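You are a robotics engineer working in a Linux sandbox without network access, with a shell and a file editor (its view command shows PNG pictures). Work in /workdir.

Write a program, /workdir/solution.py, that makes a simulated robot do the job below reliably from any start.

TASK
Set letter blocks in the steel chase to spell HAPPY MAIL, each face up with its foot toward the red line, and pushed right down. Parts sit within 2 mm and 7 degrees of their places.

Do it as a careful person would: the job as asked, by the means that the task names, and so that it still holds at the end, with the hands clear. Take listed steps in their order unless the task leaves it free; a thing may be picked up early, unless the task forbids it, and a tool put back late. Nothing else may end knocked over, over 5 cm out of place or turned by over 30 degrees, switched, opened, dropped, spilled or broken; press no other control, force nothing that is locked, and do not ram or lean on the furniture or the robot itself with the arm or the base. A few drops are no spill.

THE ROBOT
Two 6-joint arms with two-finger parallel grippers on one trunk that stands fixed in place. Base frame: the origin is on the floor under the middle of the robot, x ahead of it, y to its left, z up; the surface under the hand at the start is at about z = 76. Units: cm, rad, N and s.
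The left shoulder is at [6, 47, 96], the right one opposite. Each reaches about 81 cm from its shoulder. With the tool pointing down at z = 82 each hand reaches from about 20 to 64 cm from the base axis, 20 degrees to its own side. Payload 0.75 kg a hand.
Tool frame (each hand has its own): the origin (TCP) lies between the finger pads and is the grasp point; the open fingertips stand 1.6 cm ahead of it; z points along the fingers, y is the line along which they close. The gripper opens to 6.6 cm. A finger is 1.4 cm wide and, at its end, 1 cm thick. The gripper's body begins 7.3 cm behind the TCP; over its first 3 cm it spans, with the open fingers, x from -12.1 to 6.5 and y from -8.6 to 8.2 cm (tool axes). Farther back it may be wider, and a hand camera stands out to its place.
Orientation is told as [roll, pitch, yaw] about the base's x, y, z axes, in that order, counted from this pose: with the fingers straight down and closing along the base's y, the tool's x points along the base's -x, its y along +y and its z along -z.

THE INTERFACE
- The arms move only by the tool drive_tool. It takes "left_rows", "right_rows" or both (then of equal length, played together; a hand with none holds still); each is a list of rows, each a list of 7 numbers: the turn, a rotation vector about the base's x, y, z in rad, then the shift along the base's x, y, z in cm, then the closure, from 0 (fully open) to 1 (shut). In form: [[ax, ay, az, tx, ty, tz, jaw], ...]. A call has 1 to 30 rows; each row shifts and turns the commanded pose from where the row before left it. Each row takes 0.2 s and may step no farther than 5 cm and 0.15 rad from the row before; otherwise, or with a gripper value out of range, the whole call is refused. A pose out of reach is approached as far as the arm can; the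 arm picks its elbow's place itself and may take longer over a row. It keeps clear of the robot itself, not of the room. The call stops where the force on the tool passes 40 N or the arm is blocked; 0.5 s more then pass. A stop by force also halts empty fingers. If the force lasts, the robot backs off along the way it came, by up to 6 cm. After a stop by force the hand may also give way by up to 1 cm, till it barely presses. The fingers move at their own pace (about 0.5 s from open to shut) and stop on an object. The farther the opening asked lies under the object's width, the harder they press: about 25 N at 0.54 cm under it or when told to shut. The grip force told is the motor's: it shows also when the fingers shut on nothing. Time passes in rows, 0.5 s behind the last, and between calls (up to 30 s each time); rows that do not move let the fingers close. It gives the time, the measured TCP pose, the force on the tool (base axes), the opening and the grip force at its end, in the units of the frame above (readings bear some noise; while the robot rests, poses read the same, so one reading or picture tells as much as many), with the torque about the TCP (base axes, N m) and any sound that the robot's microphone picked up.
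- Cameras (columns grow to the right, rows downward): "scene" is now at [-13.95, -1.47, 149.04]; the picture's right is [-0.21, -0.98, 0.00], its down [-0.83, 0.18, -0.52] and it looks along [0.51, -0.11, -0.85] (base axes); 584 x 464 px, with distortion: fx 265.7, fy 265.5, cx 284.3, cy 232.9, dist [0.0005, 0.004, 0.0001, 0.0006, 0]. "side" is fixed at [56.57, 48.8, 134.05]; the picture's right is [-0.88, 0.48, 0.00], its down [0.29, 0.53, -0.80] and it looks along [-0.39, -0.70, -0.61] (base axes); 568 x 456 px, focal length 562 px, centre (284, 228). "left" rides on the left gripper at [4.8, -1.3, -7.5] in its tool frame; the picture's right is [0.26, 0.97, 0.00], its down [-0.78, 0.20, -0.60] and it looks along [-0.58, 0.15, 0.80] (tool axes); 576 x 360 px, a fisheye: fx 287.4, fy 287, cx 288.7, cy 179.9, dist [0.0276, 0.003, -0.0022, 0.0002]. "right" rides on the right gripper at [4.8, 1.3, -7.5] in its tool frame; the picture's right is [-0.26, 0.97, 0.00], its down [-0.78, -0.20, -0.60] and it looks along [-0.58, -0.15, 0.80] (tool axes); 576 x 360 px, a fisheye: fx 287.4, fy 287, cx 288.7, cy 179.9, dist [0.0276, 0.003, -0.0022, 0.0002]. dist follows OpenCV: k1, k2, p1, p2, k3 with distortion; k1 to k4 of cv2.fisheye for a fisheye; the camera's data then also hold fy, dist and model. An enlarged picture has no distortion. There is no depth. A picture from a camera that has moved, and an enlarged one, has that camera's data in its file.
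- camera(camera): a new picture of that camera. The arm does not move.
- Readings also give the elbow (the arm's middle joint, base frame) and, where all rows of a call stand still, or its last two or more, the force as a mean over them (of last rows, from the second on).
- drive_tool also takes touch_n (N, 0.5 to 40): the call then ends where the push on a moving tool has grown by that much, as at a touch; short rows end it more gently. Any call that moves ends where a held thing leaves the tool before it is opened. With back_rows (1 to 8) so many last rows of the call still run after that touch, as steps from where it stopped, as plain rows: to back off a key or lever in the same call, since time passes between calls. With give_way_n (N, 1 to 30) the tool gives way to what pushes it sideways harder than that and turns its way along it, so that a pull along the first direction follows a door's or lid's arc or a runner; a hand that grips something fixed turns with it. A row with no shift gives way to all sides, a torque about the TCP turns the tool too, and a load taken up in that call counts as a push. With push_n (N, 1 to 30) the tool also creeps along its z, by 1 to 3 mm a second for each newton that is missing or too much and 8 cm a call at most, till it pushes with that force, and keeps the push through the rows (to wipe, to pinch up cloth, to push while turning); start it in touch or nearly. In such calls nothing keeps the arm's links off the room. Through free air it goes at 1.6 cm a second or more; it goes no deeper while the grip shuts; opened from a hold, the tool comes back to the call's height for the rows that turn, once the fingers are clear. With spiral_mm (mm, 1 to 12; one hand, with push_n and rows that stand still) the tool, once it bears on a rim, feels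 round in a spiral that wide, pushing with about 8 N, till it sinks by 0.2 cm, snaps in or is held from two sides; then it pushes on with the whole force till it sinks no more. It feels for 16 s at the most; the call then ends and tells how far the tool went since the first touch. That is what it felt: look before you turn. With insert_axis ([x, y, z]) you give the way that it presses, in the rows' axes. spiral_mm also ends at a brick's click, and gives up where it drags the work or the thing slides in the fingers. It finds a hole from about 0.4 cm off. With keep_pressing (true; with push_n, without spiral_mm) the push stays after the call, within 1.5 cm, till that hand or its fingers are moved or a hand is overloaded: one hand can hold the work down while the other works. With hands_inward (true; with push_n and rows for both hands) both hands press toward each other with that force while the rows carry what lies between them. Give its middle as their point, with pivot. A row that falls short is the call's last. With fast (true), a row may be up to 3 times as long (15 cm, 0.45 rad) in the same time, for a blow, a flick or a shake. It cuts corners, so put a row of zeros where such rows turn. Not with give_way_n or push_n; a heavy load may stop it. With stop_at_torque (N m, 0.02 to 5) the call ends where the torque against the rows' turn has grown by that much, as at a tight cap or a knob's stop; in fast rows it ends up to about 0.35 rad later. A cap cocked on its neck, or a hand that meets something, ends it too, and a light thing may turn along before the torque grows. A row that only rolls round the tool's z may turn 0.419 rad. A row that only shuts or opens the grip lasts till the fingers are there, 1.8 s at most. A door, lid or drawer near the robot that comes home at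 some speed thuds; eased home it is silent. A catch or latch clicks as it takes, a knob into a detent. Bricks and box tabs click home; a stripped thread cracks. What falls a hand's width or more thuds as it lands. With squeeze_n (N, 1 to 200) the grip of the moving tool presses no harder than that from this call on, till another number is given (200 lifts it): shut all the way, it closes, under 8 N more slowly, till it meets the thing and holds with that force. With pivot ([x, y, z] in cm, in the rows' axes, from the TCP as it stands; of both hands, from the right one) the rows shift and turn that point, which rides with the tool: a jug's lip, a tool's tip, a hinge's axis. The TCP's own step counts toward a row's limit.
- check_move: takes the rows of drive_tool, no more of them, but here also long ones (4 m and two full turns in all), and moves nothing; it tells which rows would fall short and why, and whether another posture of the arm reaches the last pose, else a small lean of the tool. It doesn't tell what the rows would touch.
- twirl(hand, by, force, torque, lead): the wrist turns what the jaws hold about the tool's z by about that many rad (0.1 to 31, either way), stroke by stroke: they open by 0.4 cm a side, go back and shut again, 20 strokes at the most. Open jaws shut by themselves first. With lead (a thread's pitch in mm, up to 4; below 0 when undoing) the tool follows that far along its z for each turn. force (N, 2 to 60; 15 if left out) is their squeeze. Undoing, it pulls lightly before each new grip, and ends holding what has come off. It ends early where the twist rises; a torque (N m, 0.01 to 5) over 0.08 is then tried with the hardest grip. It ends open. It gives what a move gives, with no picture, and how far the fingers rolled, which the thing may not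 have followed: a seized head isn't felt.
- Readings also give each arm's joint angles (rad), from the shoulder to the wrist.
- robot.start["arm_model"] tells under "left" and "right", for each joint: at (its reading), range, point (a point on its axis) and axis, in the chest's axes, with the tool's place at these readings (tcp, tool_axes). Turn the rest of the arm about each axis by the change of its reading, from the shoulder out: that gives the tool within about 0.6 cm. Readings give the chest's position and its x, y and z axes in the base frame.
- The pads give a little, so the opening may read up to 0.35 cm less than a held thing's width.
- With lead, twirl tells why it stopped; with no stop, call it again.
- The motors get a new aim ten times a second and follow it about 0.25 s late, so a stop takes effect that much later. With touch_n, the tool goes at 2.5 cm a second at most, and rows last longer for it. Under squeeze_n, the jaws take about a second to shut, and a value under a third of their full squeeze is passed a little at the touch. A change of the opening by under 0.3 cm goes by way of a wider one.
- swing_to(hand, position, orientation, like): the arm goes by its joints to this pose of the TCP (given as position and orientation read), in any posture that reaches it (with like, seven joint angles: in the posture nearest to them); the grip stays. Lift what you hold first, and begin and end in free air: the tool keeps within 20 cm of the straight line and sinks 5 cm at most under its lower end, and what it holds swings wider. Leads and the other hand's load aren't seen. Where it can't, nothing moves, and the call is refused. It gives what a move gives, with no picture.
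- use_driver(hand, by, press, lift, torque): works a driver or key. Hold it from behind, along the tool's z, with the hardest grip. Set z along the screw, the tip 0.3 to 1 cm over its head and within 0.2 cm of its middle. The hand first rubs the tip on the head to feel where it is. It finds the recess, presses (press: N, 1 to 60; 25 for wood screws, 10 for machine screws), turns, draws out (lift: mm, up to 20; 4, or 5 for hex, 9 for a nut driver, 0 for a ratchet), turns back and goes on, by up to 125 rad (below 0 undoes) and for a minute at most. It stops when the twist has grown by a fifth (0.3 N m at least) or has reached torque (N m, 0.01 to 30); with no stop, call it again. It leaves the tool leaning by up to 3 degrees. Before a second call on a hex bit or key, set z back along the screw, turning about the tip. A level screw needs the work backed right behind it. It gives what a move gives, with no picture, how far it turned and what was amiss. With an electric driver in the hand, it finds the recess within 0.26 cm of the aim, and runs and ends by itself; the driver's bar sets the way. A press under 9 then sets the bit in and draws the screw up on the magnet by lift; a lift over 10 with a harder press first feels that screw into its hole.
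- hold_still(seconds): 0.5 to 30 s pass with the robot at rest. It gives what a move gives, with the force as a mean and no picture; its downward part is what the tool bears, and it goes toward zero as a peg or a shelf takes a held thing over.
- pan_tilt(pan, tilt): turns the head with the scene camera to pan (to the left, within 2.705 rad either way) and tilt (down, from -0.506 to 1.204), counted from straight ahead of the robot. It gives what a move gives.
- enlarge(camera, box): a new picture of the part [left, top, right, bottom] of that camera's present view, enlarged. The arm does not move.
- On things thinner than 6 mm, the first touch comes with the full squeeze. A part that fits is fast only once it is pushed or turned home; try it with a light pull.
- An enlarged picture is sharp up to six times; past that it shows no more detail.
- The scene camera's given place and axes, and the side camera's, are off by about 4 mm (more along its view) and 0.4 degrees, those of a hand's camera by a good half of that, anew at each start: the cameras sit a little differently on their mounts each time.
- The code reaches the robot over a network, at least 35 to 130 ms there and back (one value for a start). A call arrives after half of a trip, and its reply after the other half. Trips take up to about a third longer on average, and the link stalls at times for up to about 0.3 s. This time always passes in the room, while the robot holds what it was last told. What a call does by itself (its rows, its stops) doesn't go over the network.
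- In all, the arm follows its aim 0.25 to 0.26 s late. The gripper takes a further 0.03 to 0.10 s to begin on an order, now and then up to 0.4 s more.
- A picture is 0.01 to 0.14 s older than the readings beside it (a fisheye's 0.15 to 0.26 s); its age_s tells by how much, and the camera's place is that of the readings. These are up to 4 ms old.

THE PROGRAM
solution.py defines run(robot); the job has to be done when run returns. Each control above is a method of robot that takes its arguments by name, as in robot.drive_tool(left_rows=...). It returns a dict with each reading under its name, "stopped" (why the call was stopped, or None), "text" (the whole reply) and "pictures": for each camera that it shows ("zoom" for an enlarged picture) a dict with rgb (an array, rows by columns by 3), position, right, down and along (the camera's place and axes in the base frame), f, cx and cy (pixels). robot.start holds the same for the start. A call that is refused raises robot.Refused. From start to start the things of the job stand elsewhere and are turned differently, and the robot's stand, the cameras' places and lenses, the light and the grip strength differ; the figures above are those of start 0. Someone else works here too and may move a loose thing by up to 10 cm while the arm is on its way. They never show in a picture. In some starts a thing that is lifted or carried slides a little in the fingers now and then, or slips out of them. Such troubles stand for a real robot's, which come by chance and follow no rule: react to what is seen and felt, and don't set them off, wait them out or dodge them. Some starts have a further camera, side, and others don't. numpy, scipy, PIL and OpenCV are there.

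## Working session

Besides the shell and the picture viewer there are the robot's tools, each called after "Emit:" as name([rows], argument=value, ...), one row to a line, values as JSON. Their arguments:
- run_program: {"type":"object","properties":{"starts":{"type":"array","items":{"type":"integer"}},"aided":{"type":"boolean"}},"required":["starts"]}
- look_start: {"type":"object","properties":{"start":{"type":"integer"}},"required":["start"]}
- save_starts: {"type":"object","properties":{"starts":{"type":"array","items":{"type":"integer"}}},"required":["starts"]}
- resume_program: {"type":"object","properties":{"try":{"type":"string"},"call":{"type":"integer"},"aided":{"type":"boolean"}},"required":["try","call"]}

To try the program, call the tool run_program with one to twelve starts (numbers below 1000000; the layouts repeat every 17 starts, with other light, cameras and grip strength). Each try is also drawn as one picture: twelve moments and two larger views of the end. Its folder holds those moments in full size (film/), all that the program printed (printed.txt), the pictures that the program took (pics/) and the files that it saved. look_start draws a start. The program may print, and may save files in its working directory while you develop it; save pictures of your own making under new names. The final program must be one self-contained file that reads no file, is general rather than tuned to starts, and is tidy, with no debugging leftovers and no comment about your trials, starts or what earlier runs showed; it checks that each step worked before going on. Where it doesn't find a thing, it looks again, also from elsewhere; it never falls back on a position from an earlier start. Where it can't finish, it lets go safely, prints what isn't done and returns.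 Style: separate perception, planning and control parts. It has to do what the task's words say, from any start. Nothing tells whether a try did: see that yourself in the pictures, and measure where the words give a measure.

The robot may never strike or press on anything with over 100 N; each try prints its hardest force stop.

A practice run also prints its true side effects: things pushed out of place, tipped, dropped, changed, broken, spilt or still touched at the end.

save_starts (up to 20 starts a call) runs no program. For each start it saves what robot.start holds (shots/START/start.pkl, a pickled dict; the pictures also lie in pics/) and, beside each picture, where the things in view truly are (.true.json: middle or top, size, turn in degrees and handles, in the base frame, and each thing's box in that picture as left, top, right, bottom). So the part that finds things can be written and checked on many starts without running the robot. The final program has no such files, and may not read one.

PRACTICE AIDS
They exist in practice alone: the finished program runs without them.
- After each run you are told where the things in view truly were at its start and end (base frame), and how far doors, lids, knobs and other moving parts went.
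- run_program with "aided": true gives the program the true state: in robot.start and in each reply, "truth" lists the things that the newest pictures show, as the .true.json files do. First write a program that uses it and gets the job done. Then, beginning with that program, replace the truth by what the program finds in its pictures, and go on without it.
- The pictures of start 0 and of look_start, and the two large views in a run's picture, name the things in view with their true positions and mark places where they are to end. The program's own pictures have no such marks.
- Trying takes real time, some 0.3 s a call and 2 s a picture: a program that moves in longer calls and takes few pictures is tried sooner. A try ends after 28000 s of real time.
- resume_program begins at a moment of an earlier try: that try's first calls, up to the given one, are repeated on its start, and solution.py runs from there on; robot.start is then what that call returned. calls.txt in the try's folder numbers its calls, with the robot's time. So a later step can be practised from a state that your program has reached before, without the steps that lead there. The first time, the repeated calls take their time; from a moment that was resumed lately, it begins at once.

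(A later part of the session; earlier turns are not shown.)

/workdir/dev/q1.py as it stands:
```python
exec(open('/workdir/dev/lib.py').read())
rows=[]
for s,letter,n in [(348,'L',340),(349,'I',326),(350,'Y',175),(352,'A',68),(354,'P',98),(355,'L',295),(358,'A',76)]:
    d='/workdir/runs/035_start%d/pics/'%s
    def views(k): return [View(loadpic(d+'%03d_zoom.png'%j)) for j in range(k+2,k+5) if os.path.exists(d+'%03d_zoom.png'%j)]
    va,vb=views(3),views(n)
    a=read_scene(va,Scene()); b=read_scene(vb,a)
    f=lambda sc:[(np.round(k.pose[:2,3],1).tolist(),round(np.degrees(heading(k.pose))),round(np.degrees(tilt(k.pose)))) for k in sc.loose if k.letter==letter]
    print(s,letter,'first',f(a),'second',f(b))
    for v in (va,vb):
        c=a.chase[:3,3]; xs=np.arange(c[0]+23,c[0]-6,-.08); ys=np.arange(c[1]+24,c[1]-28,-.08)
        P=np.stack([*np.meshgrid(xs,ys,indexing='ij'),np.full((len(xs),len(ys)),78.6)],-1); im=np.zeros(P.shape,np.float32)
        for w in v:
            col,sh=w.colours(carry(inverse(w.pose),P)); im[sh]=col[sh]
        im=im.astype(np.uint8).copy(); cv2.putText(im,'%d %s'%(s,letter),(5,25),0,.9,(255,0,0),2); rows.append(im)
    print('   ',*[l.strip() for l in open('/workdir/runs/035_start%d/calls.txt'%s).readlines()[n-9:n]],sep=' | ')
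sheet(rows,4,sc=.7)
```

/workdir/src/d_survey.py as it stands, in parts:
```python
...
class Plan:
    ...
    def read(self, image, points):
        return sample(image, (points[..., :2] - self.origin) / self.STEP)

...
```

```bash
cd /workdir && for s in 348 349 350 352 354 355 358; do echo $s $(ls runs/035_start$s/pics/*.png | wc -l) $(ls runs/035_start$s/pics/*scene.png | xargs -n1 basename); done; ls runs/035_start348/pics/*.png | xargs -n1 basename | tr '\n' ' '; sed -n 325,350p runs/035_start348/calls.txt; cat src/d_survey.py
```

```text
348 120 000_scene.png 004_scene.png 385_scene.png 500_scene.png
349 133 000_scene.png 004_scene.png 369_scene.png 568_scene.png
350 119 000_scene.png 004_scene.png 210_scene.png 511_scene.png
352 138 000_scene.png 004_scene.png 086_scene.png 531_scene.png
354 115 000_scene.png 004_scene.png 122_scene.png 443_scene.png
355 114 000_scene.png 004_scene.png 338_scene.png 446_scene.png
358 123 000_scene.png 004_scene.png 095_scene.png 516_scene.png
000_left.png 000_right.png 000_scene.png 000_side.png 004_scene.png 005_zoom.png 006_zoom.png 007_zoom.png 011_left.png 014_left.png 016_left.png 019_zoom.png 025_right.png 028_right.png 030_right.png 033_zoom.png 040_zoom.png 046_zoom.png 050_zoom.png 061_zoom.png 071_zoom.png 077_zoom.png 079_zoom.png 082_zoom.png 090_zoom.png 092_zoom.png 097_zoom.png 103_zoom.png 106_zoom.png 118_zoom.png 121_zoom.png 126_zoom.png 128_zoom.png 133_zoom.png 140_zoom.png 144_zoom.png 153_zoom.png 155_zoom.png 162_zoom.png 164_zoom.png 166_zoom.png 172_zoom.png 174_zoom.png 178_zoom.png 186_zoom.png 190_zoom.png 202_zoom.png 204_zoom.png 215_zoom.png 217_zoom.png 221_zoom.png 229_zoom.png 232_zoom.png 240_zoom.png 243_zoom.png 253_zoom.png 255_zoom.png 260_zoom.png 267_zoom.png 271_zoom.png 284_zoom.png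 286_zoom.png 288_zoom.png 290_zoom.png 294_zoom.png 300_zoom.png 303_zoom.png 310_zoom.png 313_zoom.png 316_zoom.png 318_zoom.png 322_zoom.png 329_zoom.png 334_zoom.png 337_zoom.png 346_zoom.png 353_zoom.png 361_zoom.png 363_zoom.png 365_zoom.png 368_zoom.png 370_zoom.png 374_zoom.png 380_zoom.png 385_scene.png 386_zoom.png 387_zoom.png 388_zoom.png 392_zoom.png 395_zoom.png 403_zoom.png 406_zoom.png 416_zoom.png 418_zoom.png 423_zoom.png 431_zoom.png 434_zoom.png 438_zoom.png 443_zoom.png 444_zoom.png 450_zoom.png 451_zoom.png 456_zoom.png 457_zoom.png 463_zoom.png 464_zoom.png 469_zoom.png 470_zoom.png 475_zoom.png 476_zoom.png 481_zoom.png 482_zoom.png 487_zoom.png 488_zoom.png 493_zoom.png 494_zoom.png 500_scene.png 501_zoom.png 502_zoom.png 503_zoom.png 325 525.5 s enlarge
326 527.7 s drive_tool
327 527.8 s enlarge
328 529.7 s drive_tool
329 530.7 s drive_tool
330 532.7 s drive_tool
331 532.8 s enlarge
332 534.2 s drive_tool
333 537.6 s drive_tool
334 538.9 s drive_tool
335 540.0 s drive_tool
336 540.1 s enlarge
337 542.8 s drive_tool
338 545.8 s drive_tool
339 547.6 s swing_to
340 548.7 s pan_tilt
341 548.8 s camera
342 548.9 s enlarge
343 549.0 s enlarge
344 549.1 s enlarge
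345 556.9 s drive_tool
346 558.3 s drive_tool
347 559.3 s drive_tool
348 559.4 s enlarge
349 561.6 s drive_tool
350 563.2 s drive_tool

# ======================================================================
# Perception: the table as the head's camera shows it
# ======================================================================

@dataclass
class Scene:
    """Where the things are. Phantoms are blocks that were believed to be there and weren't found from near by."""
    chase: np.ndarray = None
    tray: np.ndarray = None
    loose: list = field(default_factory=list)
    placed: dict = field(default_factory=dict)
    phantoms: list = field(default_factory=list)

    @property
    def blocks(self):
        return self.loose + list(self.placed.values())

    @property
    def empty_slots(self):
        return [slot for slot in POCKET_X if slot not in self.placed]

    @property
    def lost_letters(self):
        """The letters that are still needed and not known to lie anywhere."""
        return list(Counter(TEXT[slot] for slot in self.empty_slots) - Counter(block.letter for block in self.loose))

    @property
    def stray_letters(self):
        """The letters that a toppled block may bear."""
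        return [letter for letter in LETTERS if letter in self.lost_letters or letter not in TEXT]

    def floor(self, points):
        """The height of the table, the tray or the chase under the points."""
        height = CHASE_HEIGHT * within(self.chase, CHASE_HALF, points)
        if self.tray is not None:
            height = height + TRAY_RIM * within(self.tray, TRAY_HALF, points)
            height = height - (TRAY_RIM - TRAY_FLOOR) * within(self.tray, np.subtract(TRAY_HALF, 0.6), points)
        return TABLE_Z + height

    def over_pocket(self, block):
        return any(apart(block.pose, self.chase @ seat(slot)) < 0.6 for slot in POCKET_X)

    def shown_height(self, pose):
        """How much shows of a block at this pose: all, or what a pocket leaves."""
        sunk = pose[2, 3] < self.chase[2, 3] + BLOCK_HEIGHT - 0.05 and within(self.chase, CHASE_HALF, pose[:3, 3])
        return BLOCK_HEIGHT - POCKET_DEPTH if sunk else np.inf

    def is_new(self, block):
        """Whether a block that was seen is neither a known one nor a phantom."""
        for other in self.blocks:
            if apart(block.pose, other.pose) < (0.5 if block.letter == BLANK != other.letter else 1.7):
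                return False
        return all(apart(block.pose, other.first_pose) > 0.8 for other in self.phantoms if other.letter == block.letter)

    def forget(self, block):
        """Counts a loose block as a phantom."""
        self.loose.remove(block)
        self.phantoms.append(block)

    def unset(self, block):
        """Counts a block as loose, also if it was set."""
        if block not in self.loose:
            self.placed = {slot: other for slot, other in self.placed.items() if other is not block}
            self.loose.append(block)

    def confirm(self, blank):
        """Takes a toppled block as sure, and drops what else was believed to lie in its place."""
        blank.foot_known = True
        self.loose = [b for b in self.loose if b is blank or apart(blank.pose, b.pose) > 1.7]

    def block_behind(self, eye, point):
        """The known block that the line of sight to a point meets, if any."""
        for block in self.blocks:
            heights = block.pose[2, 3] - np.linspace(0, BLOCK_HEIGHT, 12)[:, None]
            if within(block.pose, (BLOCK_HALF, BLOCK_HALF), sighted_at(eye, point, heights)).any():
                return block
        return None

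    def is_gap(self, eye, block):
        """Whether what looks like an I is the dark gap between two blocks."""
        beside = {self.block_behind(eye, point) for point in carry(block.pose, [-0.6 * X, 0.6 * X])}
        return block.letter == "I" and len(beside - {None}) == 2

    def read_letters(self, views):
        """The upright blocks that the pictures show, each at the height of what it stands on."""
        plan = Plan(views, TABLE_Z + TRAY_FLOOR + BLOCK_HEIGHT)
        found = plan.find_letters([(self.chase @ seat(slot))[:2, 3] for slot in POCKET_X])
        for block in found:
            spot = block.pose[:3, 3]
            height = self.floor(spot) + BLOCK_HEIGHT - POCKET_DEPTH * self.over_pocket(block)
            block.pose[:3, 3] = sighted_at(plan.eye, spot, height)
        return found

    def add_letters(self, views):
        """Takes in the upright blocks that the pictures show."""
        for block in sorted(self.read_letters(views), key=lambda b: b.letter == "I"):
            self.proofread(block)
            if self.is_new(block) and not self.is_gap(views[0].pose[:3, 3], block):
                self.loose.append(block)

    def add_neighbours(self, view, block):
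        """Takes in and gives the unknown blocks beside a block; no I, as from near by a shadow looks like one."""
        found = [other for other in self.read_letters([view])
                 if other.letter != "I" and apart(other.pose, block.pose) < 4.5 and self.is_new(other)]
        self.loose += found
        return found

    def add_jammed(self, views):
        """Supposes a lost block to stick aslant in a pocket where wood shows that no known block accounts for."""
        plan = Plan(views, self.chase[2, 3])
        wood = warmth(plan.rgb)
        steel = np.median(plan.read(wood, carry(self.chase, CHASE.strip)))
        for slot in self.empty_slots:
            mouth = self.chase @ frame((POCKET_X[slot], POCKET_Y, 0))
            filled = np.median(plan.read(wood, carry(mouth, 0.7 * LetterShape.FACE))) > steel + 0.08
            if filled and self.block_behind(plan.eye, mouth[:3, 3]) is None:
                guesses = [Block(letter, raised(self.chase @ seat(slot), 0.3), False) for letter in self.lost_letters]
                self.loose += [block for block in guesses if self.is_new(block)][:1]

    def add_blanks(self, views):
        """Takes in what may be toppled blocks."""
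        plan = Plan(views, TABLE_Z + TRAY_FLOOR + 2 * BLOCK_HALF)
        for pose in plan.find_blanks(0.57):
            floor = self.floor(pose[:3, 3])
            pose[:3, 3] = *sighted_at(plan.eye, pose[:3, 3], floor + 2 * BLOCK_HALF)[:2], floor + BLOCK_HEIGHT
            if self.is_new(block := Block.as_seen(BLANK, pose)):
                self.loose.append(block)

    def proofread(self, seen):
        """Forgets a set block where another letter, or its own the wrong way round, is seen in its pocket."""
        for slot, block in list(self.placed.items()):
            turn = wrap(heading(seen.pose) - heading(block.pose))
            wrong = seen.letter != block.letter or abs(turn if seen.foot_known else np.sin(turn)) > 0.3
            if wrong and within(block.pose, (0.35, 0.35), seen.pose[:3, 3]):
                del self.placed[slot]

    def recall_feet(self, earlier):
        """Takes over which way round the blocks stand that haven't moved."""
        for block, old in itertools.product(self.loose, [b for b in earlier.loose if b.foot_known]):
            turn = wrap(heading(block.pose) - heading(old.pose))
            if (not block.foot_known and block.letter == old.letter and abs(np.sin(turn)) < 0.3
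                    and within(old.pose, (0.6, 0.6), block.pose[:3, 3])):
                block.pose = block.pose @ frame(turn=np.pi * (abs(turn) > 2) * Z)
                block.foot_known = True


def within(pose, half, points):
    return (np.abs(carry(inverse(pose), points)[..., :2]) < half).all(-1)


def sighted_at(eye, point, height):
    """Where the line of sight to a point passes a height."""
    return eye + (point - eye) * (height - eye[2]) / (point[2] - eye[2])


def zoom_boxes(view, count=3):
    """Overlapping parts of a picture that together cover the work area."""
    corners = box_corners(WORK_AREA[:2], WORK_AREA[2:], [TABLE_Z + BLOCK_HEIGHT])
    pixels = view.project(carry(inverse(view.pose), corners))
    (left, top), (right, bottom) = np.maximum(pixels.min(0), 0), np.minimum(pixels.max(0), view.rgb.shape[1::-1])
    width = (right - left) / (count - 0.3)
    return [[int(x), int(top), int(x + width), int(bottom)] for x in np.linspace(left, right - width, count)]


class Plan:
    """The work area redrawn from straight above, true to scale at one height."""

    STEP, BORDER = 0.08, 2.4

    def __init__(self, views, height):
        self.height, self.eye = height, views[0].pose[:3, 3]
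        self.origin, end = np.subtract(WORK_AREA[::2], self.BORDER), np.add(WORK_AREA[1::2], self.BORDER)
        points = grid(*[np.arange(*span, self.STEP) for span in zip(self.origin, end)]) + height * Z
        self.rgb, self.shown = np.full(points.shape, 100, np.float32), np.zeros(points.shape[:2], np.float32)
        for view in views:
            colours, shown = view.colours(carry(inverse(view.pose), points))
            self.rgb[shown], self.shown[shown] = colours[shown], 1

    def read(self, image, points):
        return sample(image, (points[..., :2] - self.origin) / self.STEP)

    def find_plate(self, half, drawings, near=None):
        """The pose at which (feature, drawing) pairs of a large flat thing match best, and that match."""
        if near is None:
            step, centre, reach, yaws = 0.3, np.mean(np.reshape(WORK_AREA, (2, 2)), 1), 32.0, np.arange(-180, 180, 3)
        else:
            step, centre, reach, yaws = 0.08, near[:2, 3], 1.0, np.degrees(heading(near)) + np.arange(-3, 3.1, 0.25)
        images = [gaussian_filter(feature(self.rgb), 0.7 * step / self.STEP) for feature, _ in drawings]
        own = grid(*[step * np.arange(-round(h / step), round(h / step) + 1) for h in half])
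        templates = [cv2.GaussianBlur(draw(own).astype(np.float32), (0, 0), 0.7) for _, draw in drawings]
        area = grid(*[step * np.arange(-round((h + reach) / step), round((h + reach) / step) + 1) for h in half])
        best = (None, -1)
        for yaw in np.radians(yaws):
            points = carry(frame((*centre, self.height), yaw * Z), area)
            match = np.mean([steady_match(self.read(image, points), template)
                             for image, template in zip(images, templates)], 0)
            row, column = np.unravel_index(match.argmax(), match.shape)
            if match.max() > best[1]:
                best = (frame(points[row + len(own) // 2, column + own.shape[1] // 2], yaw * Z), match.max())
        return best

    def find_chase(self):
        def bare_steel(rgb):
            return brightness(rgb) - 4 * warmth(rgb)

        pockets, line = (bare_steel, lambda points: -CHASE.hollow(points)), (redness, CHASE.red)
        rough, match = self.find_plate((CHASE_HALF[0], 1.9), [pockets, line])
        lettering = (brightness, lambda points: -CHASE.print.ink(points))
        return self.find_plate(CHASE_HALF, [lettering, line], rough)[0] if match > 0.4 else None

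    def find_tray(self):
        half, board = np.add(TRAY_HALF, 1.5), (warmth, lambda points: (np.abs(points[..., :2]) < TRAY_HALF).all(-1))
        tray, match = self.find_plate(half, [board], self.find_plate(half, [board])[0])
        return tray if match > 0.5 else None

    def ink_spots(self):
        """Places where something dark and narrow lies on wood."""
        light = gaussian_filter(self.rgb @ DARK_TO_LIGHT.astype(np.float32), 0.7)
        closed = cv2.morphologyEx(light, cv2.MORPH_CLOSE, np.ones((11, 11)))
        ink = gaussian_filter(np.maximum(1 - light / (closed + 5) - 0.25, 0), 0.5 / self.STEP)
        wood = gaussian_filter(warmth(self.rgb), 0.5 / self.STEP)
        rows, columns = np.nonzero((ink == cv2.dilate(ink, np.ones((15, 15)))) & (ink > 0.045) & (wood > 0.02))
        return np.c_[columns, rows] * self.STEP + self.origin

    def find_letters(self, likely_spots):
        """The blocks whose letters face up."""
        image, wood = gaussian_filter(brightness(self.rgb), 0.5), warmth(self.rgb)
        face = LetterShape.FACE
        drawings = np.array([shape.bare for shape in LETTERS.values()])
        drawings = unit(drawings - drawings.mean(1, keepdims=True))
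        found = []
        for spot in np.vstack([likely_spots, self.ink_spots()]):
            yaws = np.radians(np.arange(0, 360, 10))
            for shifts in (np.linspace(-0.72, 0.72, 13), np.linspace(-0.12, 0.12, 7)):
                tried = box_corners(spot[0] + shifts, spot[1] + shifts, yaws)
                points = tried @ [[1], [1j], [0]] + np.outer(np.exp(1j * tried[:, 2]), face @ [1, 1j, 0])
                seen = self.read(image, np.stack([points.real, points.imag], -1))
                match = unit(seen - seen.mean(1, keepdims=True)) @ drawings.T
                best, letter = np.unravel_index(match.argmax(), match.shape)
                spot, yaws = tried[best, :2], tried[best, 2] + np.radians(np.arange(-8, 9, 2))
            pose = frame((*spot, self.height), tried[best, 2] * Z)
            name = list(LETTERS)[letter]
            contrast = np.polyfit(LETTERS[name].bare, seen[best], 1)[0]
            bare = self.read(wood, carry(pose, face))[drawings[letter] > 0]
            in_sight = self.read(self.shown, carry(pose, face)).mean() > 0.8
            if in_sight and match.max() > 0.8 and contrast > 0.68 and np.median(bare) > 0.05:
                found.append((match.max(), name, pose))
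        blocks = []
        for _, name, pose in sorted(found, key=lambda item: -item[0]):
            if all(apart(pose, block.pose) > 1.7 for block in blocks):
                blocks.append(Block.as_seen(name, pose))
        return blocks

    def find_blanks(self, least_score):
        """The poses of plain wooden squares of a block's size, as toppled blocks show them, the clearest first."""
        light = brightness(self.rgb)
        detail = gaussian_filter(light, 0.8) - gaussian_filter(light, 2.0)
        slopes = np.dstack(np.gradient(detail)[::-1] * cv2.erode(self.shown, np.ones((9, 9))))
        patch, yaws = grid(*[self.STEP * np.arange(-20, 21)] * 2), np.radians(np.arange(0, 90, 6))
        scores = np.ones((len(yaws), *light.shape), np.float32)
        for (number, yaw), quarter in itertools.product(enumerate(yaws), range(4)):
            axes = frame(turn=(yaw + quarter * np.pi / 2) * Z)[:3, :2].astype(np.float32)
            out, along = np.moveaxis(patch @ axes, -1, 0)
            stroke, edge, inside = (mask / mask.sum() for mask in (
                np.exp(-(out / 0.05) ** 2) * (np.abs(along) < 0.3),
                np.exp(-((out - 1.03) / 0.1) ** 2) * (np.abs(along) < 0.8),
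                (np.abs(out) < 0.7) & (np.abs(np.abs(along) - 0.575) < 0.175)))
            lines = np.minimum(100 * np.abs(cv2.filter2D(slopes @ axes[:2, 0], -1, stroke)), 1)
            scores[number] *= np.maximum(cv2.filter2D(lines, -1, edge - 0.7 * inside), 0)
        colour = cv2.blur(self.rgb, (13, 13))
        best = scores.max(0) ** 0.25 * (warmth(colour) > 0.06) * (redness(colour) < 0.03)
        rows, columns = np.nonzero((best == cv2.dilate(best, np.ones((31, 31)))) & (best > least_score))
        return [frame((*(self.origin + self.STEP * np.array([column, row])), self.height),
                      yaws[scores[:, row, column].argmax()] * Z)
                for row, column in sorted(zip(rows, columns), key=lambda spot: -best[spot])]


def steady_match(image, template):
    """Correlation with a template at each place; low where the image is nearly even."""
    match = cv2.matchTemplate(image, template, cv2.TM_CCOEFF_NORMED)
    product = cv2.matchTemplate(image, template, cv2.TM_CCOEFF) / template.size / template.std()
    return np.where(product > 0.003, match, 0)


def read_scene(views, earlier):
    """The chase, the tray and the blocks in the head camera's pictures; None without the chase."""
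    chase = Plan(views, TABLE_Z + CHASE_HEIGHT).find_chase()
    if chase is None:
        return None
    scene = Scene(chase, Plan(views, TABLE_Z + TRAY_FLOOR).find_tray(), phantoms=earlier.phantoms)
    scene.placed = {slot: Block(TEXT[slot], chase @ seat(slot)) for slot in earlier.placed}
    scene.add_letters(views)
    scene.recall_feet(earlier)
    scene.add_jammed(views)
    if scene.lost_letters:
        scene.add_blanks(views)
    return scene
```

```bash
cd /workdir && export OMP_NUM_THREADS=1 OPENBLAS_NUM_THREADS=1 && python3 - <<'EOF'
s=open('dev/q1.py').read()
s=s.replace("[(348,'L',340),(349,'I',326),(350,'Y',175),(352,'A',68),(354,'P',98),(355,'L',295),(358,'A',76)]","[(348,'L',385),(349,'I',369),(350,'Y',210),(352,'A',86),(354,'P',122),(355,'L',338),(358,'A',95)]")
s=s.replace("range(k+2,k+5)","range(k+1,k+4)").replace("views(3)","views(4)")
s='\n'.join(l for l in s.split('\n') if 'calls.txt' not in l)
open('dev/q1.py','w').write(s)
EOF
python3 dev/q1.py
```

```text
348 L first [([37.6, 18.3], -126, 0)] second [([37.9, 15.3], -128, 0)]
349 I first [([47.3, 7.8], 22, 0)] second [([49.0, 13.8], -150, 0)]
350 Y first [([44.1, -3.0], 74, 0)] second [([43.3, -6.0], 68, 0)]
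352 A first [([45.5, -12.9], -16, 0), ([49.8, 12.3], -82, 0)] second [([46.8, 12.8], -86, 0), ([45.5, -12.9], -16, 0)]
354 P first [([38.9, -4.4], -4, 0), ([42.8, -19.2], -170, 0)] second [([42.8, -19.2], -170, 0), ([44.9, -10.6], 0, 0)]
355 L first [([37.2, 8.7], 32, 0)] second [([43.0, 3.8], 28, 0)]
358 A first [([50.0, 14.3], -72, 0), ([42.6, -15.0], 174, 0)] second [([45.9, 10.2], -70, 0), ([42.6, -15.0], 174, 0)]
```

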